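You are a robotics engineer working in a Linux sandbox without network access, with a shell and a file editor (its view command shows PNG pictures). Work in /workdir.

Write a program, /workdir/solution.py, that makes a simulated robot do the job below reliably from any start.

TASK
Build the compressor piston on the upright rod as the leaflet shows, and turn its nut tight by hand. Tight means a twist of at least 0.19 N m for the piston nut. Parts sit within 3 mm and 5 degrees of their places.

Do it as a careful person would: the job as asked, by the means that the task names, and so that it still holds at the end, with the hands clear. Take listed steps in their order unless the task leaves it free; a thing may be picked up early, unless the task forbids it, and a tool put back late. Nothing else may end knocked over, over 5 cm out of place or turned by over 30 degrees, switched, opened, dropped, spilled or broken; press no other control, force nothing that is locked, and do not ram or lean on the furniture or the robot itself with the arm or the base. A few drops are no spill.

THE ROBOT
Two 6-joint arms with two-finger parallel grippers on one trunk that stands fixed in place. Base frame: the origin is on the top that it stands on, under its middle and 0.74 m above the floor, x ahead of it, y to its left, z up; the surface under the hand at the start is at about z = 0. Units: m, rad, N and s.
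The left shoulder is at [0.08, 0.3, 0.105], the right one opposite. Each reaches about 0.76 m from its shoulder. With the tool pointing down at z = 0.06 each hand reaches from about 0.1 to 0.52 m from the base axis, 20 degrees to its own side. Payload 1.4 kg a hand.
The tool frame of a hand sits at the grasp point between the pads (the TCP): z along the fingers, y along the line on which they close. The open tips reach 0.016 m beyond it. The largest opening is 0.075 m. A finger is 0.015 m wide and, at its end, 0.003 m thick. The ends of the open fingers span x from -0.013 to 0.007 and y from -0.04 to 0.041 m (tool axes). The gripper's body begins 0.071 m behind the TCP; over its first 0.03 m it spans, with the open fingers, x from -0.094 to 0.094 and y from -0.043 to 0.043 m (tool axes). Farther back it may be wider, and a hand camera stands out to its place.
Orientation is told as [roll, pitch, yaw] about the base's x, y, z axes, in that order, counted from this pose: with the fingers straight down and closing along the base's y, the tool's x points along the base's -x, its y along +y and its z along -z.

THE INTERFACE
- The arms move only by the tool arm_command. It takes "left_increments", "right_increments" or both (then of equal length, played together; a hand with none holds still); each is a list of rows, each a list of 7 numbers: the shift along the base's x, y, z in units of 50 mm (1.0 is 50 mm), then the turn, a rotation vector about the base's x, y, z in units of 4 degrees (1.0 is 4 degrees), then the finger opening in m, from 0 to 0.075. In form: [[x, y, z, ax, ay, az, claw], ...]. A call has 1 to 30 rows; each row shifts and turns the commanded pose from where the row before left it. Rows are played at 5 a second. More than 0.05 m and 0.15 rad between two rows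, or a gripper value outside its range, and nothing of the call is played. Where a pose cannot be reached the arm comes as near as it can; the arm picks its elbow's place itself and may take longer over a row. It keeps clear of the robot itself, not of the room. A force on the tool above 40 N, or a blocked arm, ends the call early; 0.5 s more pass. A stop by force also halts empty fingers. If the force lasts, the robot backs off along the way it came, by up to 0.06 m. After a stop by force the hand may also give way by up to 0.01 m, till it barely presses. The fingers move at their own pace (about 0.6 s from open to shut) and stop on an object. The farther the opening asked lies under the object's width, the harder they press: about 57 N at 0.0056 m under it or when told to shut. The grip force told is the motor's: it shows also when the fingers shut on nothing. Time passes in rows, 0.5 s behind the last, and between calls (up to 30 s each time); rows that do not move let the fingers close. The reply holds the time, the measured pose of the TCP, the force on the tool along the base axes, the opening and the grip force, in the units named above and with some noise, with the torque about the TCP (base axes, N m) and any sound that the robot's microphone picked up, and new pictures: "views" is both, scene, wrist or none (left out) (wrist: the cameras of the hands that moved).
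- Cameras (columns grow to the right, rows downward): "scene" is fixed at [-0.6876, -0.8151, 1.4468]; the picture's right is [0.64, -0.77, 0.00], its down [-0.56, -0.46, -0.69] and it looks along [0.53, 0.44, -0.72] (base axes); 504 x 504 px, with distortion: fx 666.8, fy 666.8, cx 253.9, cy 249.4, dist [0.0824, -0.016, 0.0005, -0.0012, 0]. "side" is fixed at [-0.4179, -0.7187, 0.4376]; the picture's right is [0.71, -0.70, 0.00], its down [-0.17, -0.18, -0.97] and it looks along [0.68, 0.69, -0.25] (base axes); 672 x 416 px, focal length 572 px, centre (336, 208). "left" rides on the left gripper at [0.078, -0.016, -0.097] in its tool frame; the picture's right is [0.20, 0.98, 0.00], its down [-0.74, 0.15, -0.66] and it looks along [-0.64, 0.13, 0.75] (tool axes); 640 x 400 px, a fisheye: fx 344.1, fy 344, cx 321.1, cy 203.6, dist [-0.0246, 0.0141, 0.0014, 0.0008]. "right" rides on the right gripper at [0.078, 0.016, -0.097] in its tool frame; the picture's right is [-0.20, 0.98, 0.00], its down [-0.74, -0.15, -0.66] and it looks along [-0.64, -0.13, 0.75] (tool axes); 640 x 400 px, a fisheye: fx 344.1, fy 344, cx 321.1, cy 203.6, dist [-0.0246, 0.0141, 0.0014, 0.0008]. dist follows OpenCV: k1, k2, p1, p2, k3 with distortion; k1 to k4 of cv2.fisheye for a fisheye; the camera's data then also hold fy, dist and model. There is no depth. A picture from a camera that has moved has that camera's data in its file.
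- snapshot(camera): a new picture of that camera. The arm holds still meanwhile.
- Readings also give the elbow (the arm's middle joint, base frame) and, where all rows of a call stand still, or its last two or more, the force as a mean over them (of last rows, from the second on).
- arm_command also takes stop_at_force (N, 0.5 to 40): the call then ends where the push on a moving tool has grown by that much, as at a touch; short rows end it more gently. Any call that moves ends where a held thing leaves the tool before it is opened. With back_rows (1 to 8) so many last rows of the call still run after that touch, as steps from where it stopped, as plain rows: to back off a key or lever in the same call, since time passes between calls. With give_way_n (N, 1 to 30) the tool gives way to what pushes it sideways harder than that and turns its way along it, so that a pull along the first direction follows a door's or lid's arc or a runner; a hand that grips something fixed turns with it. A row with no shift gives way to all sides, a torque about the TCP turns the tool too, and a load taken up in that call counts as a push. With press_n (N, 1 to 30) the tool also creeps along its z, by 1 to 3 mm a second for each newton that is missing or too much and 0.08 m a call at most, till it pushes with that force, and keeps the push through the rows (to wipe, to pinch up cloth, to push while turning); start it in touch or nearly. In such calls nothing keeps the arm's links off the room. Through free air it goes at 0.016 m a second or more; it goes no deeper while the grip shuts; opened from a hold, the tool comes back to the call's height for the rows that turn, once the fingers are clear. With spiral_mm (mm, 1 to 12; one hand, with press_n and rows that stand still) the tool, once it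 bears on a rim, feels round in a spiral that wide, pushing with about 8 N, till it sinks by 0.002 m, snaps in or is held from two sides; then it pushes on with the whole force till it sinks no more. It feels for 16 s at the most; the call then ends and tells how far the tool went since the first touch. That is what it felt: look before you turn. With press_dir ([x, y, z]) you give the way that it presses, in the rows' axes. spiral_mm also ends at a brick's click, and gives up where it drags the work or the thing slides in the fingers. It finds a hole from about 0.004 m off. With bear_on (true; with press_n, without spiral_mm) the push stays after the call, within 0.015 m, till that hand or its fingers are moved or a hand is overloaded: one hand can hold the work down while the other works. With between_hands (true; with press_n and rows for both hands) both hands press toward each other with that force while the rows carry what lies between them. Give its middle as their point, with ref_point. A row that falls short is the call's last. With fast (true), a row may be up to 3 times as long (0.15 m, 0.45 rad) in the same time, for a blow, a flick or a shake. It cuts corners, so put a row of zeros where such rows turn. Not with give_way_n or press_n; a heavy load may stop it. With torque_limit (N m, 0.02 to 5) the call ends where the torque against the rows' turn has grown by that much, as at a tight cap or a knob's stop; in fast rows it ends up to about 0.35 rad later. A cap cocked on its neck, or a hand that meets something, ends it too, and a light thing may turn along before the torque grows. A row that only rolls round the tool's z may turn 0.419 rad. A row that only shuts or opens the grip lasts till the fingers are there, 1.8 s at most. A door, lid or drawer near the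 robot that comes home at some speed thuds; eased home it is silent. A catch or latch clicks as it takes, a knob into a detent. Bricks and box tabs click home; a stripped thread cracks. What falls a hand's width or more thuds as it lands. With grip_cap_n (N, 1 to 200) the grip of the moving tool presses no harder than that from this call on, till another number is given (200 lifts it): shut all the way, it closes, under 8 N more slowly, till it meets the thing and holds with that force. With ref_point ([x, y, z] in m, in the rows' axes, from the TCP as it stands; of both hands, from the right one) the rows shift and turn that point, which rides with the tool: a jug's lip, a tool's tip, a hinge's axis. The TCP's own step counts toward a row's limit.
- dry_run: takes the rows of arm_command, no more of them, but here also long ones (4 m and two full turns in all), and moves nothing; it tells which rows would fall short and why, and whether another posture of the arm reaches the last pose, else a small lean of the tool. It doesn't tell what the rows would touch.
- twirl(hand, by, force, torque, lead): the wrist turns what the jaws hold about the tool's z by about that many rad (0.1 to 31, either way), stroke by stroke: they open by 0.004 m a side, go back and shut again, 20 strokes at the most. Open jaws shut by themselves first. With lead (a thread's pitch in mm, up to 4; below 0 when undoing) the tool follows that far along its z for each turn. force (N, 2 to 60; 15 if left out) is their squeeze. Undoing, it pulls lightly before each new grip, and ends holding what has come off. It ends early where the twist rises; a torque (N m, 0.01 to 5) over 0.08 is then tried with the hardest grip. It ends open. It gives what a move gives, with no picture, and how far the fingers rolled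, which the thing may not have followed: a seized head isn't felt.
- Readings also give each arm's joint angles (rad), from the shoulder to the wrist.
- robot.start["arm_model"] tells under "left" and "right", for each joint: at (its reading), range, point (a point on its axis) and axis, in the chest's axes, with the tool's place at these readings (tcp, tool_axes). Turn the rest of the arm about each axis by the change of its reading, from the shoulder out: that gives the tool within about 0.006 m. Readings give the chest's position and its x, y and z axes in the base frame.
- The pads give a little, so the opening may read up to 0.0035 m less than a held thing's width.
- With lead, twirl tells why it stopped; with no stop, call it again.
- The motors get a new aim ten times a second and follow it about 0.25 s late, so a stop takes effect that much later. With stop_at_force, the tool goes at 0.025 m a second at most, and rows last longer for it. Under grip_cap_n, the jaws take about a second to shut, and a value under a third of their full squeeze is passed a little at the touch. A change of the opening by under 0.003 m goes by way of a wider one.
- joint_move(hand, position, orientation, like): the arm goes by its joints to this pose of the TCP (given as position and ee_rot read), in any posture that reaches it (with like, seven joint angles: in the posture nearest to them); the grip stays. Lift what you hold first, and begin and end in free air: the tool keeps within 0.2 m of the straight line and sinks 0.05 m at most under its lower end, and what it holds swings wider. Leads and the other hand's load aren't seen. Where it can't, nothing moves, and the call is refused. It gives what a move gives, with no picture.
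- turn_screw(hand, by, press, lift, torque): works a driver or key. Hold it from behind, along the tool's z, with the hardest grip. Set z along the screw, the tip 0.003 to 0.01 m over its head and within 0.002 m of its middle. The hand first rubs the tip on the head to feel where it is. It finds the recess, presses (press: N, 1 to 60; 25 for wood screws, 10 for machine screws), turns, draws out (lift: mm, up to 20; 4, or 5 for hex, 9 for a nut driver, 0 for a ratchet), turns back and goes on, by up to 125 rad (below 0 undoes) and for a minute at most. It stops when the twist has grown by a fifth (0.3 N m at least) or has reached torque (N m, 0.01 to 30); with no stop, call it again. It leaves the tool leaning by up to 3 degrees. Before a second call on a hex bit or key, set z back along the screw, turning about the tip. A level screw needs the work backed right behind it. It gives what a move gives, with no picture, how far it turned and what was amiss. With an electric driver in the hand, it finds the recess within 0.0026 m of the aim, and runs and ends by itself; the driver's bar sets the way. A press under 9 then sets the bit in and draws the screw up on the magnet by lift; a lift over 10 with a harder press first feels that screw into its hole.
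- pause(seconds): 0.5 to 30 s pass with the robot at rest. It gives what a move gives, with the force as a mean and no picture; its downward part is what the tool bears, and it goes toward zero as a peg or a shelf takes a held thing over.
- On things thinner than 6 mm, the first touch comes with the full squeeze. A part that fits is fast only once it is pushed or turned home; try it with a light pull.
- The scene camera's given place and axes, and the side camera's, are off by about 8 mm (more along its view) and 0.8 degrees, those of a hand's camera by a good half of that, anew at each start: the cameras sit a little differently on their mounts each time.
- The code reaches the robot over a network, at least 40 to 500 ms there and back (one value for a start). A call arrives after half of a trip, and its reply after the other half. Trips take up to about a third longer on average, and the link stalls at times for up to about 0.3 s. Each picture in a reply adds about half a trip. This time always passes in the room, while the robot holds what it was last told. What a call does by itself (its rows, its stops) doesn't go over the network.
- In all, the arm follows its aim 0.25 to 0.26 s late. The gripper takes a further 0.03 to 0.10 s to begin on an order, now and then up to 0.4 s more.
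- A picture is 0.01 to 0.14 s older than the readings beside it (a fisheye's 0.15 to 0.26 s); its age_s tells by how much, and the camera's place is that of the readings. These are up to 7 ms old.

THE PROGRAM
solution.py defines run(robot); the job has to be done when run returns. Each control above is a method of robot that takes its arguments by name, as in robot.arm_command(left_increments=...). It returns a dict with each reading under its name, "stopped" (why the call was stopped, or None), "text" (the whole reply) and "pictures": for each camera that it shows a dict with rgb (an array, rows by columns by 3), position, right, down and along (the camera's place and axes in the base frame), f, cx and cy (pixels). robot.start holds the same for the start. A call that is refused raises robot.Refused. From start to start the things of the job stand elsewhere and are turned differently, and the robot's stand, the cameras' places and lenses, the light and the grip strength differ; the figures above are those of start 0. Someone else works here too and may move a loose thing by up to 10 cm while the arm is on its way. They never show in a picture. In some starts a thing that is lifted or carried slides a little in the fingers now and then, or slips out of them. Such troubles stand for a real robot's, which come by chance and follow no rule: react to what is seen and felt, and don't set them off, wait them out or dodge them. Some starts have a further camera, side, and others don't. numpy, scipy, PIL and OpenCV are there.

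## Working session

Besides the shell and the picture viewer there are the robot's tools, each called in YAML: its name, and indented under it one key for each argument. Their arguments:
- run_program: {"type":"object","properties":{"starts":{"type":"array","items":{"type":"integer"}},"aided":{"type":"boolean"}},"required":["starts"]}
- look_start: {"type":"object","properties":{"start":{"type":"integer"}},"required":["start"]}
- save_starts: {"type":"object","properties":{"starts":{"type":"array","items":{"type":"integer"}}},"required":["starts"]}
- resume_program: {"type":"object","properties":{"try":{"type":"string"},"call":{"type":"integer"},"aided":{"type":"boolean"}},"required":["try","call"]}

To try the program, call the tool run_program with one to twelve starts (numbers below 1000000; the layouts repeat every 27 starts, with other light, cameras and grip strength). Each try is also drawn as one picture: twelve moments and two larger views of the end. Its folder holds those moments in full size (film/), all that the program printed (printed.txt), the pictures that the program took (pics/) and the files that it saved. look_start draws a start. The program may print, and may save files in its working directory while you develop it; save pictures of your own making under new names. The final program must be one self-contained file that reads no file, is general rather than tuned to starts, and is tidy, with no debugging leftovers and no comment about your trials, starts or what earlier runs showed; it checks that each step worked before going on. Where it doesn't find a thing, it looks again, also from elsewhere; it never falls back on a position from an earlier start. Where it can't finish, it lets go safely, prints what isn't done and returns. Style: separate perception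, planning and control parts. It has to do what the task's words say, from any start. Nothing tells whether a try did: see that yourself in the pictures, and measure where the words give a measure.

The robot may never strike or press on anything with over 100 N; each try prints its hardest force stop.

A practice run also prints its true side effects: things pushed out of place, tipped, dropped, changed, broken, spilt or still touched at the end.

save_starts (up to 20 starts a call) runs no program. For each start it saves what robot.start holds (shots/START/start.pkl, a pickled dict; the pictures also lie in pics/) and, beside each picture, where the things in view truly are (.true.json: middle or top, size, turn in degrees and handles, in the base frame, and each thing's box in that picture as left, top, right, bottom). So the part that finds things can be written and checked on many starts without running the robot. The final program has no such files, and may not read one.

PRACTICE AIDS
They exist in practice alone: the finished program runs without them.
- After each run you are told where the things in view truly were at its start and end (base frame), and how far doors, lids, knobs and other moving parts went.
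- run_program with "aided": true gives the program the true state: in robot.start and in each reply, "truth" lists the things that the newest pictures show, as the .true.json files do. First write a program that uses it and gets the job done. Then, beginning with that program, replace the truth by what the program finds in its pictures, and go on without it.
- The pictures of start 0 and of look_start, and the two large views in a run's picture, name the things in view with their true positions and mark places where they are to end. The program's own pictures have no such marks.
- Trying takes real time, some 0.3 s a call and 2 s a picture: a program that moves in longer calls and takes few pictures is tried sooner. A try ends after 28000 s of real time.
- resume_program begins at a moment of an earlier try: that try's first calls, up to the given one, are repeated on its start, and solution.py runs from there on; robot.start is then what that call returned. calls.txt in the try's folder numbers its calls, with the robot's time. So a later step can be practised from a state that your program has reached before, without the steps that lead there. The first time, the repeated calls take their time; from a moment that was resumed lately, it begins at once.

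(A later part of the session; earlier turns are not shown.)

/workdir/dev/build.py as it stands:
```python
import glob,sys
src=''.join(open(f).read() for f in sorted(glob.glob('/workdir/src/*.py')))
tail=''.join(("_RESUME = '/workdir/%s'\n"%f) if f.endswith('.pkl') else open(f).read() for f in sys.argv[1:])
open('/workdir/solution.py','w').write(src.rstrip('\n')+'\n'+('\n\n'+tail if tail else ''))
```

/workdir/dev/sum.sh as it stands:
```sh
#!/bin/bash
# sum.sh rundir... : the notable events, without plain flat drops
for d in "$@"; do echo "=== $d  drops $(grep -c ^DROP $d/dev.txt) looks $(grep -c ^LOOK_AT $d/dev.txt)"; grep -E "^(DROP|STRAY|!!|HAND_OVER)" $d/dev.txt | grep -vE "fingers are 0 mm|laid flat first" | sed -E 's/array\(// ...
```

```bash
cd /workdir; grep -n "breaker" runs/024_start14/dev.txt | cut -c1-220 | head -20; n=$(grep -n "INSTALL breaker" runs/024_start14/dev.txt | cut -d: -f1); sed -n "$n,$((n+110))p" runs/024_start14/dev.txt | cut -c1-170
```

```text
490:INSTALL breaker ring after call 294
492:PICK breaker ring left at [327.4 335.6   0. ] tilt 0 w 52 lean 0.38 yaw 0.13 score -0.3
510:DROP breaker ring 11/12 stack 7 t 846 -> (array([676., 182.,   7.]), array([339.9, 111. ,   7. ]), 0)
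511:!! breaker ring: it is not gripped as it should be: the fingers are 0 mm apart
527:STRAY breaker ring [347.2  72.7 124.3] rel [  7.5  11.2 120.4] tilt 10 TRUE [676. 182.   3.] tilt 0
532:   view found 3 fix shift [ 0.6  0.1 -0. ] GONE breaker ring [346.2  74.5]
589:STRAY breaker ring [677.6 202.7   5.8] rel [338.  141.9   1.8] tilt 0 TRUE [676. 182.   3.] tilt 0
658:STRAY breaker ring [679.8 202.5   5.9] rel [340.1 141.9   1.9] tilt 1 TRUE [676. 182.   3.] tilt 0
665:!! breaker ring: there is no way to take it as it seems to lie
673:STRAY breaker ring [680.4 199.6   5.2] rel [340.6 139.    1.2] tilt 0 TRUE [676. 182.   3.] tilt 0
686:STRAY breaker ring [678.5 201.3   5.9] rel [338.8 140.6   1.9] tilt 0 TRUE [676. 182.   3.] tilt 0
910:!! Not done, as time cap. Still to be mounted or tightened: breaker ring, tall carrier, rider band, end plate, piston nut
INSTALL breaker ring after call 294
SEARCH 
PICK breaker ring left at [327.4 335.6   0. ] tilt 0 w 52 lean 0.38 yaw 0.13 score -0.3
  #295 t823 l F[ 0 -1  0] Tz-0.01 w70.9 lag[ 0 -5  0  2  2 -9]  
  #296 t824 l F[0 1 0] Tz-0.04 w70.9 lag[ 0 -4  0  2  2 -7] pic 
   view found 3 fix shift [ 0.1 -0.5 -0.1]
  #297 t827 l F[ 0 -1  0] Tz0.02 w70.9 lag[ 0 -4  2  7 -4 -3]  
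  #298 t828 l F[0 0 1] Tz0.01 w70.9 lag[ 0 -4  1  9  2 -1]  
  #299 t829 l F[0 0 0] Tz0.01 w70.9 lag[ 0 -4  1  9  2 -1] pic 
   view found 2  shift [0.2 0.2 0.2]
  #300 t831 l F[0 0 2] Tz-0.02 w70.9 lag[-1 -4  0  7  3 -1]  
  #301 t832 l F[-1 -1  1] Tz0.03 w70.8 lag[-1 -3 -1  4  4 -1]  
  #302 t834 l F[0 0 0] Tz-0.02 w50.7 lag[-1 -3 -1  5  4 -2]  
  #303 t835 l F[ 0  0 -2] Tz-0.03 w50.7 lag[-2 -3 -4  1 13 -2]  
  #304 t836 l F[ 0  0 -1] Tz0.01 w50.7 lag[-2 -3 -5  1 13  0] pic 
   aloft l sup 0.97 seen 0.86 moved [ 0.5  0.3 -0.4] [-0.8  0.1]
   view found 2  shift [-0.3  0.2 -0.1]
  #306 t844 l F[-1  0  0] Tz-0.02 w54.8 lag[ 0 -2  0  3 -5 -2] part[ -0.1  -1.9 194.9] tilt[-0.3 -0.2]  
  #307 t845 l F[0 0 0] Tz0.02 w0.0 lag[ 0 -2  0  5 -3 -3] part[  0.   -1.8 194.3] tilt[-0.2 -0.3]  
  #308 t846 l F[0 0 0] Tz0.01 w0.0 lag[ 0 -2  0  5 -3 -3] part[  0.   -1.8 194.4] tilt[-0.2 -0.3]  
DROP breaker ring 11/12 stack 7 t 846 -> (array([676., 182.,   7.]), array([339.9, 111. ,   7. ]), 0)
!! breaker ring: it is not gripped as it should be: the fingers are 0 mm apart
EMPTY_HANDS 
LET_GO 
  #310 t848 l F[0 0 0] Tz-0.03 w74.9 lag[ 0 -2 -1  5 -3 -3]  
  #311 t850 l F[-2  2 -2] Tz-0.03 w74.9 lag[-1 -3 -4  6 -1 -4]  
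SEARCH 
LOOK_AT [339.6  60.9 145.9]
  #312 t851 l F[ 2 -2  1] Tz-0.02 w74.9 lag[ 1 -4  0  2 -3  1]  
  #313 t852 l F[0 0 1] Tz0.01 w74.9 lag[ 1 -4  0  3 -2 -1] pic 
   view found 3 fix shift [-0.3  0.3 -0.3]
LOOK_AT [360.  50.   0.]
  #314 t862 l F[-1 -1 -2] Tz-0.06 w74.9 lag[ 1 -3 -3  1  4 -4]  
  #315 t868 r F[0 0 0] Tz0.01 w74.8 lag[ -2   0   1  -4 -11  -1]  
  #316 t869 r F[0 0 0] Tz-0.01 w74.8 lag[ -1   0   1  -4 -12   0] pic 
   view found 3 fix shift [ 0.2 -0.  -0.2]
   aloft r sup 0.78 seen 0.52 moved [-0.4  1.  -0.2] [-0.1 -0. ]
STRAY breaker ring [347.2  72.7 124.3] rel [  7.5  11.2 120.4] tilt 10 TRUE [676. 182.   3.] tilt 0
LOOK_AT [347.2  72.7 124.3]
  #317 t876 r F[ 0 -1  0] Tz0.03 w74.8 lag[  0   2  -4 -12  -4   5]  
  #318 t878 r F[-1  0  0] Tz0.04 w74.8 lag[  0   2  -4 -12  -4   5] pic 
   aloft None r
   view found 3 fix shift [ 0.6  0.1 -0. ] GONE breaker ring [346.2  74.5]
LOOK_AT [260.  50.   0.]
  #319 t886 r F[1 2 0] Tz0.02 w74.8 lag[ 1  2  0 -7 -3  3]  
  #320 t887 r F[ 0  0 -1] Tz0.01 w74.8 lag[ 0  1 -2 -9 -1  6] pic 
   view found 2 fix shift [-0.  -0.6  0.3]
LOOK_AT [360. 150.   0.]
  #321 t895 r F[0 0 1] Tz0.00 w74.8 lag[ 2  0  0 -5  9 -2]  
  #322 t899 l F[1 0 1] Tz0.00 w74.9 lag[ 0 -3  1  3  0 -5]  
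  #323 t900 l F[0 0 1] Tz0.00 w74.9 lag[ 0 -3  1  4  2 -5] pic 
   view found 2 fix shift [ 1.5  0.9 -0.9]
LOOK_AT [360. -50.   0.]
  #324 t911 l F[ 0 -1 -1] Tz0.01 w74.9 lag[ 1 -1 -2 -7  4 -1]  
  #325 t915 r F[ 0 -1  0] Tz0.03 w74.8 lag[ -2   2  -2 -15  -4   5]  
  #326 t916 r F[ 0  0 -1] Tz0.00 w74.8 lag[ -2   2  -1 -15  -4   5] pic 
   view found 3 fix shift [-0.3 -1.   0.2]
LOOK_AT [260. 150.   0.]
  #327 t925 r F[0 0 0] Tz-0.03 w74.8 lag[ 1  2 -4 -6 19  2]  
  #328 t928 l F[ 1 -2  0] Tz-0.02 w74.9 lag[ 2  0 -2  5  0 12]  
  #329 t929 l F[0 0 0] Tz0.01 w74.9 lag[ 2  0 -2  5  1  8] pic 
   view found 4 fix shift [ 0.2  0.4 -0. ]
LOOK_AT [260. -50.   0.]
  #330 t935 l F[-1  1  0] Tz-0.01 w74.9 lag[ 1 -1  0 -4 -7  9]  
  #331 t936 l F[ 1  0 -1] Tz-0.01 w74.9 lag[ 1 -2  1 -3 -5  5] pic 
   view found 2 fix shift [-0.3  0.7  0.6]
LOOK_AT [460. 150.   0.]
  #332 t948 l F[-2  0  0] Tz0.03 w74.9 lag[  0  -3   4   2 -10   0]  
  #333 t949 l F[0 1 0] Tz-0.01 w74.9 lag[  0  -3   4   2 -10   2] pic 
   view found 1 fix shift [-0.3 -0.7 -0.1]
LOOK_AT [339.6  60.9 145.9]
  #334 t960 l F[0 0 1] Tz-0.03 w74.9 lag[  2  -2   1   1  -3 -10]  
  #335 t965 r F[-1 -2 -2] Tz0.03 w74.8 lag[ -2  -1   0 -11   4   3]  
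  #336 t966 r F[ 0 -1 -1] Tz0.01 w74.8 lag[ -2  -1   0 -11   4   3] pic 
   view found 4 fix shift [-0.2  0.6  0. ]
LOOK_AT [360.  50.   0.]
  #337 t974 r F[0 2 1] Tz-0.05 w74.8 lag[ 2  1  2 -7 -5 -3]  
  #338 t975 r F[0 0 0] Tz0.00 w74.8 lag[ 1  1  1 -9 -3 -3] pic 
   view found 2 fix shift [-0.4  0.1  0.3]
LOOK_AT [160.  50.   0.]
  #339 t983 r F[ 0  0 -1] Tz-0.01 w74.8 lag[ 1  3 -1 -6 10  1]  
  #340 t988 l F[1 2 0] Tz-0.04 w74.9 lag[ 1 -1  1  0 -5  3]  
  #341 t989 l F[0 0 0] Tz-0.01 w74.9 lag[ 1  0  1  1 -3  2] pic 
   view found 2 fix shift [ 0.1 -0.1  0.4]
LOOK_AT [160. 150.   0.]
  #342 t998 l F[0 0 0] Tz-0.09 w74.9 lag[-1 -2  0  5  9 -6]  
  #343 t998 l F[0 0 0] Tz-0.02 w74.9 lag[-1 -2  0  5  9 -6] pic 
   view found 2 fix shift [-1.  -0.5  0.2]
LOOK_AT [560.  50.   0.]
  #344 t1006 l F[ 0  0 -1] Tz0.02 w74.9 lag[ 0 -3  0  3  3 -3]  
  #345 t1012 r F[-2  0 -1] Tz0.02 w74.8 lag[ -1   0   0 -12  -3   3]  
  #346 t1012 r F[-1 -1  0] Tz-0.01 w74.8 lag[  0   1   0 -11  -5   1] pic 
   view found 2 fix shift [-0.1 -0.1 -0.2]
LOOK_AT [460. 250.   0.]
  #347 t1021 r F[2 0 1] Tz-0.01 w74.8 lag[ 2  1 -2 -2 11  0]  
  #348 t1026 l F[-2  0 -1] Tz0.00 w74.9 lag[-1  0 -1  2 -1  2]  
  #349 t1027 l F[0 1 0] Tz-0.01 w74.9 lag[-1  0  0  2 -3  2] pic 
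   view found 3 fix shift [ 0.5  0.5 -0.3]
   aloft l sup 0.84 seen 1.00 moved [ 0. -0. -0.] [-0.  0.]
STRAY breaker ring [677.6 202.7   5.8] rel [338.  141.9   1.8] tilt 0 TRUE [676. 182.   3.] tilt 0
LOOK_AT [677.6 202.7   5.8]
  #350 t1036 l F[1 0 0] Tz0.01 w74.9 lag[-1 -3 -5  5 12 -9]  
  #351 t1037 l F[0 0 1] Tz0.00 w74.9 lag[-1 -3 -5  5 12 -9] pic 
   aloft None l
   view found 0  shift [-0.  0. -0.]
LOOK_AT [260.  50.   0.]
  #352 t1044 l F[1 1 0] Tz-0.01 w74.9 lag[ 2 -2  0  8 -1 -4]  
  #353 t1048 r F[0 0 1] Tz0.01 w74.8 lag[  1  -1   2  -6 -13   4]  
  #354 t1049 r F[0 0 1] Tz0.02 w74.8 lag[  1  -1   2  -6 -10   5] pic 
   view found 2 fix shift [-0.4 -0.4  0.1]
LOOK_AT [560. 150.   0.]
```

```bash
cd /workdir; python dev/build.py dev/log_tail.py; python -c "import solution"
```

```text
(no output)
```

run_program:
  starts: [28,29,34,36,37,38,39,40,41,42,54,57]
  aided: true

```text
start 28: the program ran to its end; ended at 1171 s after 459 calls; force stops 0; side effects: none; picture: runs/025_start28/film.png
truly, at the start (base frame, m): tall carrier middle [0.22, 0.092, 0.01], turned -87.0 degrees; rider band middle [0.136, -0.169, 0.007], turned 171.0 degrees; short carrier middle [0.451, -0.148, 0.007], turned 5.0 degrees; sealing ring middle [0.313, 0.093, 0.004], turned -170.0 degrees; short carrier middle [0.458, 0.023, 0.007], turned 53.0 degrees; sealing ring middle [0.299, -0.345, 0.004], turned -31.0 degrees; short carrier middle [0.175, 0.012, 0.007], turned -147.0 degrees; breaker ring middle [0.469, 0.133, 0.004], turned 28.0 degrees; tall carrier middle [0.267, -0.201, 0.01], turned 0.0 degrees; rider band middle [0.405, 0.307, 0.007], turned -11.0 degrees; end plate middle [0.144, 0.27, 0.005], turned 178.0 degrees; piston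 nut middle [0.409, -0.259, 0.007], turned -177.0 degrees; leaflet middle [0.623, -0.031, 0.133], turned -90.0 degrees
truly, at the end (base frame, m): tall carrier middle [0.285, -0.05, 0.136], turned -112.0 degrees; rider band middle [0.285, -0.051, 0.139], turned -170.0 degrees; short carrier middle [0.285, -0.05, 0.106], turned 28.0 degrees; sealing ring middle [0.285, -0.051, 0.095], turned 169.0 degrees; short carrier middle [0.285, -0.05, 0.119], turned 57.0 degrees; sealing ring middle [0.285, -0.049, 0.109], turned 24.0 degrees; short carrier middle [0.285, -0.05, 0.093], turned -138.0 degrees; breaker ring middle [0.285, -0.051, 0.122], turned -12.0 degrees; tall carrier middle [0.285, -0.05, 0.076], turned 10.0 degrees; rider band middle [0.285, -0.051, 0.079], turned -72.0 degrees; end plate middle [0.285, -0.05, 0.151], turned 81.0 degrees; piston nut middle [0.285, -0.05, 0.162], turned -164.0 degrees
built 11 sim 1171 real 1852 cpu 274 calls 460

start 29: the program ran to its end; ended at 1451 s after 548 calls; force stops 0; side effects: none; picture: runs/025_start29/film.png
truly, at the start (base frame, m): tall carrier middle [0.489, 0.119, 0.01], turned 143.0 degrees; rider band middle [0.212, 0.135, 0.007], turned -143.0 degrees; short carrier middle [0.184, -0.056, 0.007], turned -25.0 degrees; sealing ring middle [0.214, 0.236, 0.004], turned 97.0 degrees; short carrier middle [0.332, 0.374, 0.007], turned 29.0 degrees; sealing ring middle [0.297, -0.164, 0.004], turned -175.0 degrees; short carrier middle [0.432, -0.049, 0.007], turned 85.0 degrees; breaker ring middle [0.527, 0.363, 0.004], turned -78.0 degrees; tall carrier middle [0.461, -0.161, 0.01], turned 120.0 degrees; rider band middle [0.429, 0.229, 0.007], turned 145.0 degrees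; end plate middle [0.303, 0.272, 0.005], turned -13.0 degrees; piston nut middle [0.342, -0.07, 0.007], turned 73.0 degrees; leaflet middle [0.666, 0.097, 0.133], turned -92.0 degrees
truly, at the end (base frame, m): tall carrier middle [0.335, 0.05, 0.076], turned 118.0 degrees; rider band middle [0.336, 0.05, 0.079], turned -167.0 degrees; short carrier middle [0.335, 0.05, 0.093], turned -2.0 degrees; sealing ring middle [0.335, 0.049, 0.108], turned 66.0 degrees; short carrier middle [0.335, 0.05, 0.106], turned -38.0 degrees; sealing ring middle [0.335, 0.049, 0.095], turned -162.0 degrees; short carrier middle [0.335, 0.05, 0.119], turned 53.0 degrees; breaker ring middle [0.335, 0.05, 0.122], turned -140.0 degrees; tall carrier middle [0.335, 0.05, 0.136], turned 141.0 degrees; rider band middle [0.335, 0.05, 0.139], turned 99.0 degrees; end plate middle [0.335, 0.05, 0.151], turned -63.0 degrees; piston nut middle [0.335, 0.05, 0.162], turned 120.0 degrees
piston nut: the left arm's move ended early: stopped in row 9 (left hand): the held thing left the tool; the c
piston nut: there is no room for the fingers after all
piston nut: there is no clear way for the left arm
piston nut: there is no clear way for the left arm
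piston nut: there is no room for the fingers after all
piston nut: there is no room for the fingers after all
piston nut: it is no longer where it was
built 11 sim 1450 real 2188 cpu 381 calls 549

start 34: the program ran to its end; ended at 1046 s after 479 calls; force stops 0; side effects: none; picture: runs/025_start34/film.png
truly, at the start (base frame, m): tall carrier middle [0.411, 0.212, 0.01], turned 178.0 degrees; rider band middle [0.467, 0.1, 0.007], turned -162.0 degrees; short carrier middle [0.265, -0.168, 0.007], turned -132.0 degrees; sealing ring middle [0.315, 0.368, 0.004], turned -83.0 degrees; short carrier middle [0.498, 0.193, 0.007], turned -87.0 degrees; sealing ring middle [0.185, 0.182, 0.004], turned 119.0 degrees; short carrier middle [0.469, -0.023, 0.007], turned 49.0 degrees; breaker ring middle [0.441, 0.343, 0.004], turned -116.0 degrees; tall carrier middle [0.381, -0.058, 0.01], turned 145.0 degrees; rider band middle [0.32, 0.202, 0.007], turned 169.0 degrees; end plate middle [0.204, -0.038, 0.005], turned 79.0 degrees; piston nut middle [0.495, -0.09, 0.007], turned -21.0 degrees; leaflet middle [0.658, 0.067, 0.133], turned -95.0 degrees
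truly, at the end (base frame, m): tall carrier middle [0.335, 0.05, 0.076], turned 155.0 degrees; rider band middle [0.335, 0.05, 0.139], turned 166.0 degrees; short carrier middle [0.335, 0.05, 0.106], turned -120.0 degrees; sealing ring middle [0.335, 0.05, 0.095], turned -150.0 degrees; short carrier middle [0.335, 0.05, 0.093], turned -125.0 degrees; sealing ring middle [0.336, 0.05, 0.108], turned 83.0 degrees; short carrier middle [0.335, 0.05, 0.119], turned 53.0 degrees; breaker ring middle [0.335, 0.049, 0.122], turned -178.0 degrees; tall carrier middle [0.335, 0.05, 0.136], turned 144.0 degrees; rider band middle [0.336, 0.05, 0.079], turned 151.0 degrees; end plate middle [0.335, 0.05, 0.151], turned 85.0 degrees; piston nut middle [0.335, 0.05, 0.162], turned -67.0 degrees
built 11 sim 1046 real 1832 cpu 260 calls 480

start 36: the program ran to its end; ended at 1139 s after 465 calls; force stops 0; side effects: none; picture: runs/025_start36/film.png
truly, at the start (base frame, m): tall carrier middle [0.244, 0.132, 0.01], turned -133.0 degrees; rider band middle [0.202, -0.274, 0.007], turned -130.0 degrees; short carrier middle [0.394, -0.131, 0.007], turned -150.0 degrees; sealing ring middle [0.487, 0.242, 0.004], turned -81.0 degrees; short carrier middle [0.479, 0.071, 0.007], turned 98.0 degrees; sealing ring middle [0.21, 0.014, 0.004], turned 49.0 degrees; short carrier middle [0.333, -0.262, 0.007], turned 71.0 degrees; breaker ring middle [0.395, 0.115, 0.004], turned 94.0 degrees; tall carrier middle [0.332, -0.355, 0.01], turned 81.0 degrees; rider band middle [0.478, -0.093, 0.007], turned -98.0 degrees; end plate middle [0.374, 0.267, 0.005], turned 172.0 degrees; piston nut middle [0.233, -0.079, 0.007], turned 23.0 degrees; leaflet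 middle [0.647, 0.004, 0.133], turned -92.0 degrees
truly, at the end (base frame, m): tall carrier middle [0.335, 0.0, 0.136], turned -143.0 degrees; rider band middle [0.336, 0.0, 0.079], turned -103.0 degrees; short carrier middle [0.335, 0.0, 0.119], turned -132.0 degrees; sealing ring middle [0.336, 0.0, 0.109], turned -124.0 degrees; short carrier middle [0.335, 0.0, 0.106], turned 76.0 degrees; sealing ring middle [0.335, 0.0, 0.095], turned 61.0 degrees; short carrier middle [0.335, 0.0, 0.093], turned 83.0 degrees; breaker ring middle [0.335, -0.001, 0.122], turned 71.0 degrees; tall carrier middle [0.335, 0.0, 0.076], turned 129.0 degrees; rider band middle [0.335, 0.0, 0.139], turned -83.0 degrees; end plate middle [0.335, 0.0, 0.151], turned 123.0 degrees; piston nut middle [0.335, 0.0, 0.162], turned 11.0 degrees
built 11 sim 1139 real 1871 cpu 294 calls 466

start 37: the program ran to its end; ended at 963 s after 483 calls; force stops 0; side effects: none; picture: runs/025_start37/film.png
truly, at the start (base frame, m): tall carrier middle [0.314, 0.12, 0.01], turned 121.0 degrees; rider band middle [0.567, -0.252, 0.007], turned 150.0 degrees; short carrier middle [0.461, -0.019, 0.007], turned 81.0 degrees; sealing ring middle [0.261, 0.33, 0.004], turned -140.0 degrees; short carrier middle [0.438, -0.134, 0.007], turned 154.0 degrees; sealing ring middle [0.32, -0.157, 0.004], turned -161.0 degrees; short carrier middle [0.364, -0.264, 0.007], turned 75.0 degrees; breaker ring middle [0.15, 0.133, 0.004], turned 131.0 degrees; tall carrier middle [0.225, -0.148, 0.01], turned -164.0 degrees; rider band middle [0.446, 0.065, 0.007], turned 94.0 degrees; end plate middle [0.159, 0.039, 0.005], turned 85.0 degrees; piston nut middle [0.324, -0.09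, 0.007], turned -156.0 degrees; leaflet middle [0.641, 0.017, 0.133], turned -91.0 degrees
truly, at the end (base frame, m): tall carrier middle [0.335, 0.0, 0.136], turned 104.0 degrees; rider band middle [0.335, 0.0, 0.079], turned 179.0 degrees; short carrier middle [0.335, 0.0, 0.119], turned 90.0 degrees; sealing ring middle [0.336, -0.001, 0.109], turned 138.0 degrees; short carrier middle [0.335, 0.0, 0.106], turned 177.0 degrees; sealing ring middle [0.335, -0.001, 0.095], turned -150.0 degrees; short carrier middle [0.335, 0.0, 0.093], turned 113.0 degrees; breaker ring middle [0.336, 0.0, 0.122], turned 96.0 degrees; tall carrier middle [0.335, 0.0, 0.076], turned -143.0 degrees; rider band middle [0.335, 0.0, 0.139], turned 73.0 degrees; end plate middle [0.335, 0.0, 0.151], turned 102.0 degrees; piston nut middle [0.335, 0.0, 0.162], turned 132.0 degrees
tall carrier: it did not go home, so it is lifted and lined up anew
built 11 sim 963 real 1809 cpu 278 calls 484

start 38: the program ran to its end; ended at 1011 s after 485 calls; force stops 0; side effects: none; picture: runs/025_start38/film.png
truly, at the start (base frame, m): tall carrier middle [0.398, 0.396, 0.01], turned -178.0 degrees; rider band middle [0.313, 0.023, 0.007], turned 83.0 degrees; short carrier middle [0.251, -0.123, 0.007], turned -91.0 degrees; sealing ring middle [0.177, 0.41, 0.004], turned -1.0 degrees; short carrier middle [0.444, 0.312, 0.007], turned -53.0 degrees; sealing ring middle [0.128, 0.167, 0.004], turned -119.0 degrees; short carrier middle [0.223, -0.022, 0.007], turned -17.0 degrees; breaker ring middle [0.312, 0.418, 0.004], turned 105.0 degrees; tall carrier middle [0.106, -0.081, 0.01], turned -150.0 degrees; rider band middle [0.461, 0.133, 0.007],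 turned 142.0 degrees; end plate middle [0.263, 0.107, 0.005], turned -27.0 degrees; piston nut middle [0.467, -0.029, 0.007], turned 51.0 degrees; leaflet middle [0.648, 0.103, 0.133], turned -89.0 degrees
truly, at the end (base frame, m): tall carrier middle [0.335, 0.2, 0.076], turned 146.0 degrees; rider band middle [0.336, 0.2, 0.079], turned 109.0 degrees; short carrier middle [0.335, 0.2, 0.106], turned -48.0 degrees; sealing ring middle [0.335, 0.2, 0.109], turned -99.0 degrees; short carrier middle [0.335, 0.2, 0.119], turned -79.0 degrees; sealing ring middle [0.336, 0.2, 0.095], turned -141.0 degrees; short carrier middle [0.335, 0.2, 0.093], turned 23.0 degrees; breaker ring middle [0.336, 0.2, 0.122], turned 58.0 degrees; tall carrier middle [0.335, 0.2, 0.136], turned -93.0 degrees; rider band middle [0.336, 0.2, 0.139], turned 129.0 degrees; end plate middle [0.335, 0.2, 0.151], turned 26.0 degrees; piston nut middle [0.335, 0.2, 0.162], turned 67.0 degrees
tall carrier: the left arm's move ended early: stopped in row 11 (left hand): the held thing left the tool; th
built 11 sim 1011 real 1763 cpu 262 calls 486

start 39: the program ran to its end; ended at 1010 s after 439 calls; force stops 0; side effects: none; picture: runs/025_start39/film.png
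truly, at the start (base frame, m): tall carrier middle [0.155, 0.057, 0.01], turned 3.0 degrees; rider band middle [0.249, -0.086, 0.007], turned 176.0 degrees; short carrier middle [0.229, -0.212, 0.007], turned 90.0 degrees; sealing ring middle [-0.001, 0.115, 0.004], turned 16.0 degrees; short carrier middle [0.375, 0.321, 0.007], turned 90.0 degrees; sealing ring middle [0.335, 0.182, 0.004], turned 49.0 degrees; short carrier middle [0.356, -0.106, 0.007], turned 35.0 degrees; breaker ring middle [0.4, 0.03, 0.004], turned 10.0 degrees; tall carrier middle [0.365, -0.251, 0.01], turned 17.0 degrees; rider band middle [0.208, 0.35, 0.007], turned -154.0 degrees; end plate middle [0.426, 0.172, 0.005], turned -168.0 degrees; piston nut middle [0.495, -0.225, 0.007], turned -77.0 degrees; leaflet middle [0.615, 0.022, 0.133], turned -92.0 degrees
truly, at the end (base frame, m): tall carrier middle [0.285, 0.05, 0.136], turned 20.0 degrees; rider band middle [0.286, 0.05, 0.079], turned -176.0 degrees; short carrier middle [0.285, 0.05, 0.106], turned 112.0 degrees; sealing ring middle [0.285, 0.05, 0.109], turned 40.0 degrees; short carrier middle [0.285, 0.05, 0.093], turned 37.0 degrees; sealing ring middle [0.285, 0.049, 0.095], turned 23.0 degrees; short carrier middle [0.285, 0.05, 0.119], turned 38.0 degrees; breaker ring middle [0.285, 0.049, 0.122], turned 9.0 degrees; tall carrier middle [0.285, 0.05, 0.076], turned 27.0 degrees; rider band middle [0.285, 0.05, 0.139], turned -168.0 degrees; end plate middle [0.285, 0.05, 0.151], turned 158.0 degrees; piston nut middle [0.285, 0.05, 0.162], turned -30.0 degrees
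built 11 sim 1010 real 1723 cpu 242 calls 440

start 40: the program ran to its end; ended at 1190 s after 549 calls; force stops 0; side effects: none; picture: runs/025_start40/film.png
truly, at the start (base frame, m): tall carrier middle [0.35, 0.077, 0.01], turned -34.0 degrees; rider band middle [0.44, -0.15, 0.007], turned -174.0 degrees; short carrier middle [0.215, -0.169, 0.007], turned -117.0 degrees; sealing ring middle [0.293, 0.156, 0.004], turned 1.0 degrees; short carrier middle [0.185, 0.156, 0.007], turned -108.0 degrees; sealing ring middle [0.369, -0.26, 0.004], turned -93.0 degrees; short carrier middle [0.372, -0.369, 0.007], turned 171.0 degrees; breaker ring middle [0.522, -0.02, 0.004], turned -66.0 degrees; tall carrier middle [0.423, -0.012, 0.01], turned 61.0 degrees; rider band middle [0.463, 0.078, 0.007], turned -71.0 degrees; end plate middle [0.249, 0.057, 0.005], turned -76.0 degrees; piston nut middle [0.523, -0.191, 0.007], turned -21.0 degrees; leaflet middle [0.674, -0.026, 0.133], turned -90.0 degrees
truly, at the end (base frame, m): tall carrier middle [0.335, -0.05, 0.076], turned -34.0 degrees; rider band middle [0.335, -0.049, 0.079], turned -160.0 degrees; short carrier middle [0.335, -0.05, 0.093], turned -79.0 degrees; sealing ring middle [0.336, -0.05, 0.108], turned -30.0 degrees; short carrier middle [0.335, -0.05, 0.119], turned -154.0 degrees; sealing ring middle [0.335, -0.051, 0.095], turned -93.0 degrees; short carrier middle [0.335, -0.05, 0.106], turned -144.0 degrees; breaker ring middle [0.335, -0.049, 0.122], turned -61.0 degrees; tall carrier middle [0.335, -0.05, 0.136], turned 47.0 degrees; rider band middle [0.335, -0.05, 0.139], turned -75.0 degrees; end plate middle [0.335, -0.05, 0.151], turned -113.0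 degrees; piston nut middle [0.335, -0.05, 0.162], turned -16.0 degrees
tall carrier: the right arm's move ended early: stopped in row 7 (right hand): the held thing left the tool; t
short carrier: it is not gripped as it should be: the fingers are 0 mm apart
breaker ring: it is no longer where it was
piston nut: the right arm's move ended early: stopped in row 1 (right hand): the held thing left the tool; the
piston nut: the right arm's move ended early: stopped in row 11 (right hand): the held thing left the tool; th
piston nut: it has to be laid flat first
built 11 sim 1190 real 2055 cpu 357 calls 550

start 41: the program ran to its end; ended at 1237 s after 494 calls; force stops 0; side effects: none; picture: runs/025_start41/film.png
truly, at the start (base frame, m): tall carrier middle [0.158, -0.007, 0.01], turned -3.0 degrees; rider band middle [0.201, -0.116, 0.007], turned -55.0 degrees; short carrier middle [0.442, 0.086, 0.007], turned -113.0 degrees; sealing ring middle [0.181, 0.242, 0.004], turned 59.0 degrees; short carrier middle [0.454, 0.405, 0.007], turned 107.0 degrees; sealing ring middle [0.484, -0.053, 0.004], turned -121.0 degrees; short carrier middle [0.327, -0.187, 0.007], turned -32.0 degrees; breaker ring middle [0.331, 0.325, 0.004], turned -51.0 degrees; tall carrier middle [0.35, 0.218, 0.01], turned 129.0 degrees; rider band middle [0.239, 0.007, 0.007], turned 86.0 degrees; end plate middle [0.456, 0.266, 0.005], turned 75.0 degrees; piston nut middle [0.472, -0.251, 0.007], turned 82.0 degrees; leaflet middle [0.648, -0.01, 0.133], turned -87.0 degrees
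truly, at the end (base frame, m): tall carrier middle [0.335, 0.05, 0.076], turned 26.0 degrees; rider band middle [0.336, 0.05, 0.079], turned -27.0 degrees; short carrier middle [0.335, 0.05, 0.119], turned -91.0 degrees; sealing ring middle [0.335, 0.051, 0.109], turned -4.0 degrees; short carrier middle [0.335, 0.05, 0.106], turned 47.0 degrees; sealing ring middle [0.335, 0.05, 0.095], turned -102.0 degrees; short carrier middle [0.335, 0.05, 0.093], turned -15.0 degrees; breaker ring middle [0.335, 0.05, 0.122], turned -103.0 degrees; tall carrier middle [0.335, 0.05, 0.136], turned 106.0 degrees; rider band middle [0.336, 0.05, 0.139], turned 97.0 degrees; end plate middle [0.335, 0.05, 0.151], turned 31.0 degrees; piston nut middle [0.335, 0.05, 0.162], turned 77.0 degrees
short carrier: the left arm's move ended early: stopped in row 1 (left hand): the held thing left the tool; th
tall carrier: the left arm's move ended early: stopped in row 9 (left hand): the held thing left the tool; the
built 11 sim 1237 real 2013 cpu 317 calls 495

start 42: the program ran to its end; ended at 912 s after 461 calls; force stops 0; side effects: none; picture: runs/025_start42/film.png
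truly, at the start (base frame, m): tall carrier middle [0.226, 0.176, 0.01], turned -174.0 degrees; rider band middle [0.466, -0.23, 0.007], turned 168.0 degrees; short carrier middle [0.333, 0.13, 0.007], turned 16.0 degrees; sealing ring middle [0.152, 0.03, 0.004], turned -41.0 degrees; short carrier middle [0.496, 0.143, 0.007], turned 24.0 degrees; sealing ring middle [0.338, -0.387, 0.004], turned -170.0 degrees; short carrier middle [0.244, -0.139, 0.007], turned -178.0 degrees; breaker ring middle [0.455, 0.226, 0.004], turned -86.0 degrees; tall carrier middle [0.326, -0.19, 0.01], turned -90.0 degrees; rider band middle [0.466, 0.043, 0.007], turned -127.0 degrees; end plate middle [0.31, 0.23, 0.005], turned -145.0 degrees; piston nut middle [0.495, -0.346, 0.007], turned -154.0 degrees; leaflet middle [0.669, -0.033, 0.133], turned -88.0 degrees
truly, at the end (base frame, m): tall carrier middle [0.335, -0.05, 0.136], turned 154.0 degrees; rider band middle [0.336, -0.049, 0.079], turned -160.0 degrees; short carrier middle [0.335, -0.05, 0.106], turned -2.0 degrees; sealing ring middle [0.335, -0.05, 0.095], turned -22.0 degrees; short carrier middle [0.335, -0.05, 0.119], turned -13.0 degrees; sealing ring middle [0.334, -0.05, 0.109], turned -111.0 degrees; short carrier middle [0.335, -0.05, 0.093], turned -165.0 degrees; breaker ring middle [0.335, -0.051, 0.122], turned -131.0 degrees; tall carrier middle [0.335, -0.05, 0.076], turned -72.0 degrees; rider band middle [0.335, -0.049, 0.139], turned -105.0 degrees; end plate middle [0.335, -0.05, 0.151], turned 173.0 degrees; piston nut middle [0.335, -0.05, 0.162], turned -113.0 degrees
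rider band: it has to be taken in another way
built 11 sim 912 real 1706 cpu 250 calls 462

start 54: the program ran to its end; ended at 1026 s after 461 calls; force stops 0; side effects: none; picture: runs/025_start54/film.png
truly, at the start (base frame, m): tall carrier middle [0.418, 0.012, 0.01], turned -158.0 degrees; rider band middle [0.256, -0.178, 0.007], turned 163.0 degrees; short carrier middle [0.2, -0.024, 0.007], turned -172.0 degrees; sealing ring middle [0.168, 0.098, 0.004], turned 91.0 degrees; short carrier middle [0.406, -0.105, 0.007], turned 146.0 degrees; sealing ring middle [0.349, 0.096, 0.004], turned -121.0 degrees; short carrier middle [0.408, -0.235, 0.007], turned -79.0 degrees; breaker ring middle [0.394, 0.267, 0.004], turned -23.0 degrees; tall carrier middle [0.44, -0.346, 0.01], turned -171.0 degrees; rider band middle [0.089, -0.103, 0.007], turned 33.0 degrees; end plate middle [0.244, 0.16, 0.005], turned 91.0 degrees; piston nut middle [0.225, -0.311, 0.007], turned 5.0 degrees; leaflet middle [0.61, 0.054, 0.133], turned -97.0 degrees
truly, at the end (base frame, m): tall carrier middle [0.285, -0.05, 0.136], turned -177.0 degrees; rider band middle [0.286, -0.05, 0.079], turned 161.0 degrees; short carrier middle [0.285, -0.05, 0.119], turned -155.0 degrees; sealing ring middle [0.286, -0.05, 0.095], turned 63.0 degrees; short carrier middle [0.285, -0.05, 0.106], turned 163.0 degrees; sealing ring middle [0.286, -0.05, 0.109], turned -144.0 degrees; short carrier middle [0.285, -0.05, 0.093], turned -44.0 degrees; breaker ring middle [0.286, -0.05, 0.122], turned -77.0 degrees; tall carrier middle [0.285, -0.05, 0.076], turned -105.0 degrees; rider band middle [0.285, -0.05, 0.139], turned 20.0 degrees; end plate middle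 [0.285, -0.05, 0.151], turned 66.0 degrees; piston nut middle [0.285, -0.05, 0.162], turned 79.0 degrees
tall carrier: it is no longer where it was
built 11 sim 1026 real 1802 cpu 274 calls 462

start 57: the program ran to its end; ended at 1049 s after 490 calls; force stops 0; side effects: none; picture: runs/025_start57/film.png
truly, at the start (base frame, m): tall carrier middle [0.418, 0.278, 0.01], turned -89.0 degrees; rider band middle [0.522, -0.074, 0.007], turned 97.0 degrees; short carrier middle [0.224, 0.062, 0.007], turned -53.0 degrees; sealing ring middle [0.289, -0.129, 0.004], turned -100.0 degrees; short carrier middle [0.499, 0.216, 0.007], turned 46.0 degrees; sealing ring middle [0.167, 0.145, 0.004], turned 5.0 degrees; short carrier middle [0.426, -0.055, 0.007], turned 156.0 degrees; breaker ring middle [0.455, 0.024, 0.004], turned -84.0 degrees; tall carrier middle [0.495, 0.122, 0.01], turned 18.0 degrees; rider band middle [0.373, -0.234, 0.007], turned -131.0 degrees; end plate middle [0.309, 0.306, 0.005], turned 174.0 degrees; piston nut middle [0.474, -0.142, 0.007], turned 5.0 degrees; leaflet middle [0.672, 0.004, 0.133], turned -91.0 degrees
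truly, at the end (base frame, m): tall carrier middle [0.335, 0.0, 0.136], turned -137.0 degrees; rider band middle [0.335, 0.001, 0.079], turned 118.0 degrees; short carrier middle [0.335, 0.0, 0.106], turned -48.0 degrees; sealing ring middle [0.335, -0.001, 0.095], turned -86.0 degrees; short carrier middle [0.335, 0.0, 0.093], turned 15.0 degrees; sealing ring middle [0.336, 0.0, 0.109], turned -26.0 degrees; short carrier middle [0.335, 0.0, 0.119], turned 167.0 degrees; breaker ring middle [0.335, 0.0, 0.122], turned -99.0 degrees; tall carrier middle [0.335, 0.0, 0.076], turned -8.0 degrees; rider band middle [0.336, 0.001, 0.139], turned -99.0 degrees; end plate middle [0.335, 0.0, 0.151], turned 120.0 degrees; piston nut middle [0.335, 0.0, 0.162], turned 15.0 degrees
rider band: it has to be taken in another way
short carrier: it is no longer where it was
built 11 sim 1049 real 1925 cpu 330 calls 491
```

```bash
cd /workdir; for s in 28 29 34 36 37 38 39 40 41 42 54 57; do echo -n "$s: "; grep "twist" runs/025_start$s/dev.txt | tail -3 | awk '{printf "%s ", $2}'; echo; done; W=190 dev/sum.sh runs/025_start29 runs/025_start40 runs/025_start41 runs/025_start38; cat runs/025_start29/printed.txt | tail -12 | cut -c1-200
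```

```text
28: 0.40 0.42 0.49 
29: 0.35 0.36 0.37 
34: 0.46 0.53 0.51 
36: 0.38 0.47 0.43 
37: 0.35 0.46 0.50 
38: 0.36 0.44 0.38 
39: 0.33 0.36 0.39 
40: 0.38 0.48 0.45 
41: 0.34 0.41 0.36 
42: 0.39 0.45 0.48 
54: 0.28 0.70 0.41 
57: 0.38 0.41 0.45 
=== runs/025_start29  drops 0 looks 16
STRAY rider band [484.7 217.6 6.9] rel [153.4 161.8 -0.1] tilt 0
!! piston nut: the left arm's move ended early: stopped in row 9 (left hand: the held thing left the tool; the commanded pose is now the measured one
!! piston nut: there is no room for the fingers after all
!! piston nut: there is no clear way for the left arm
   x2
!! piston nut: there is no room for the fingers after all
   x2
!! piston nut: it is no longer where it was
=== runs/025_start40  drops 0 looks 6
!! tall carrier: the right arm's move ended early: stopped in row 7 (right hand: the held thing left the tool; the commanded pose is now the measured one
!! breaker ring: it is no longer where it was
!! piston nut: the right arm's move ended early: stopped in row 1 (right hand: the held thing left the tool; the commanded pose is now the measured one
!! piston nut: the right arm's move ended early: stopped in row 11 (right hand: the held thing left the tool; the commanded pose is now the measured one
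STRAY piston nut [480. -30.2 14.3] rel [139.9 30.8 13.8] tilt 85
=== runs/025_start41  drops 0 looks 7
STRAY sealing ring [179.1 248.8 3.2] rel [-161. 188.3 -0.8] tilt 2
!! short carrier: the left arm's move ended early: stopped in row 1 (left hand: the held thing left the tool; the commanded pose is now the measured one
!! tall carrier: the left arm's move ended early: stopped in row 9 (left hand: the held thing left the tool; the commanded pose is now the measured one
=== runs/025_start38  drops 0 looks 2
!! tall carrier: the left arm's move ended early: stopped in row 11 (left hand: the held thing left the tool; the commanded pose is now the measured one
piston nut: the left arm's move ended early: stopped in row 9 (left hand): the held thing left the tool; the c
piston nut: there is no room for the fingers after all
piston nut: there is no clear way for the left arm
piston nut: there is no clear way for the left arm
piston nut: there is no room for the fingers after all
piston nut: there is no room for the fingers after all
piston nut: it is no longer where it was
built 11 sim 1450 real 2188 cpu 381 calls 549
```

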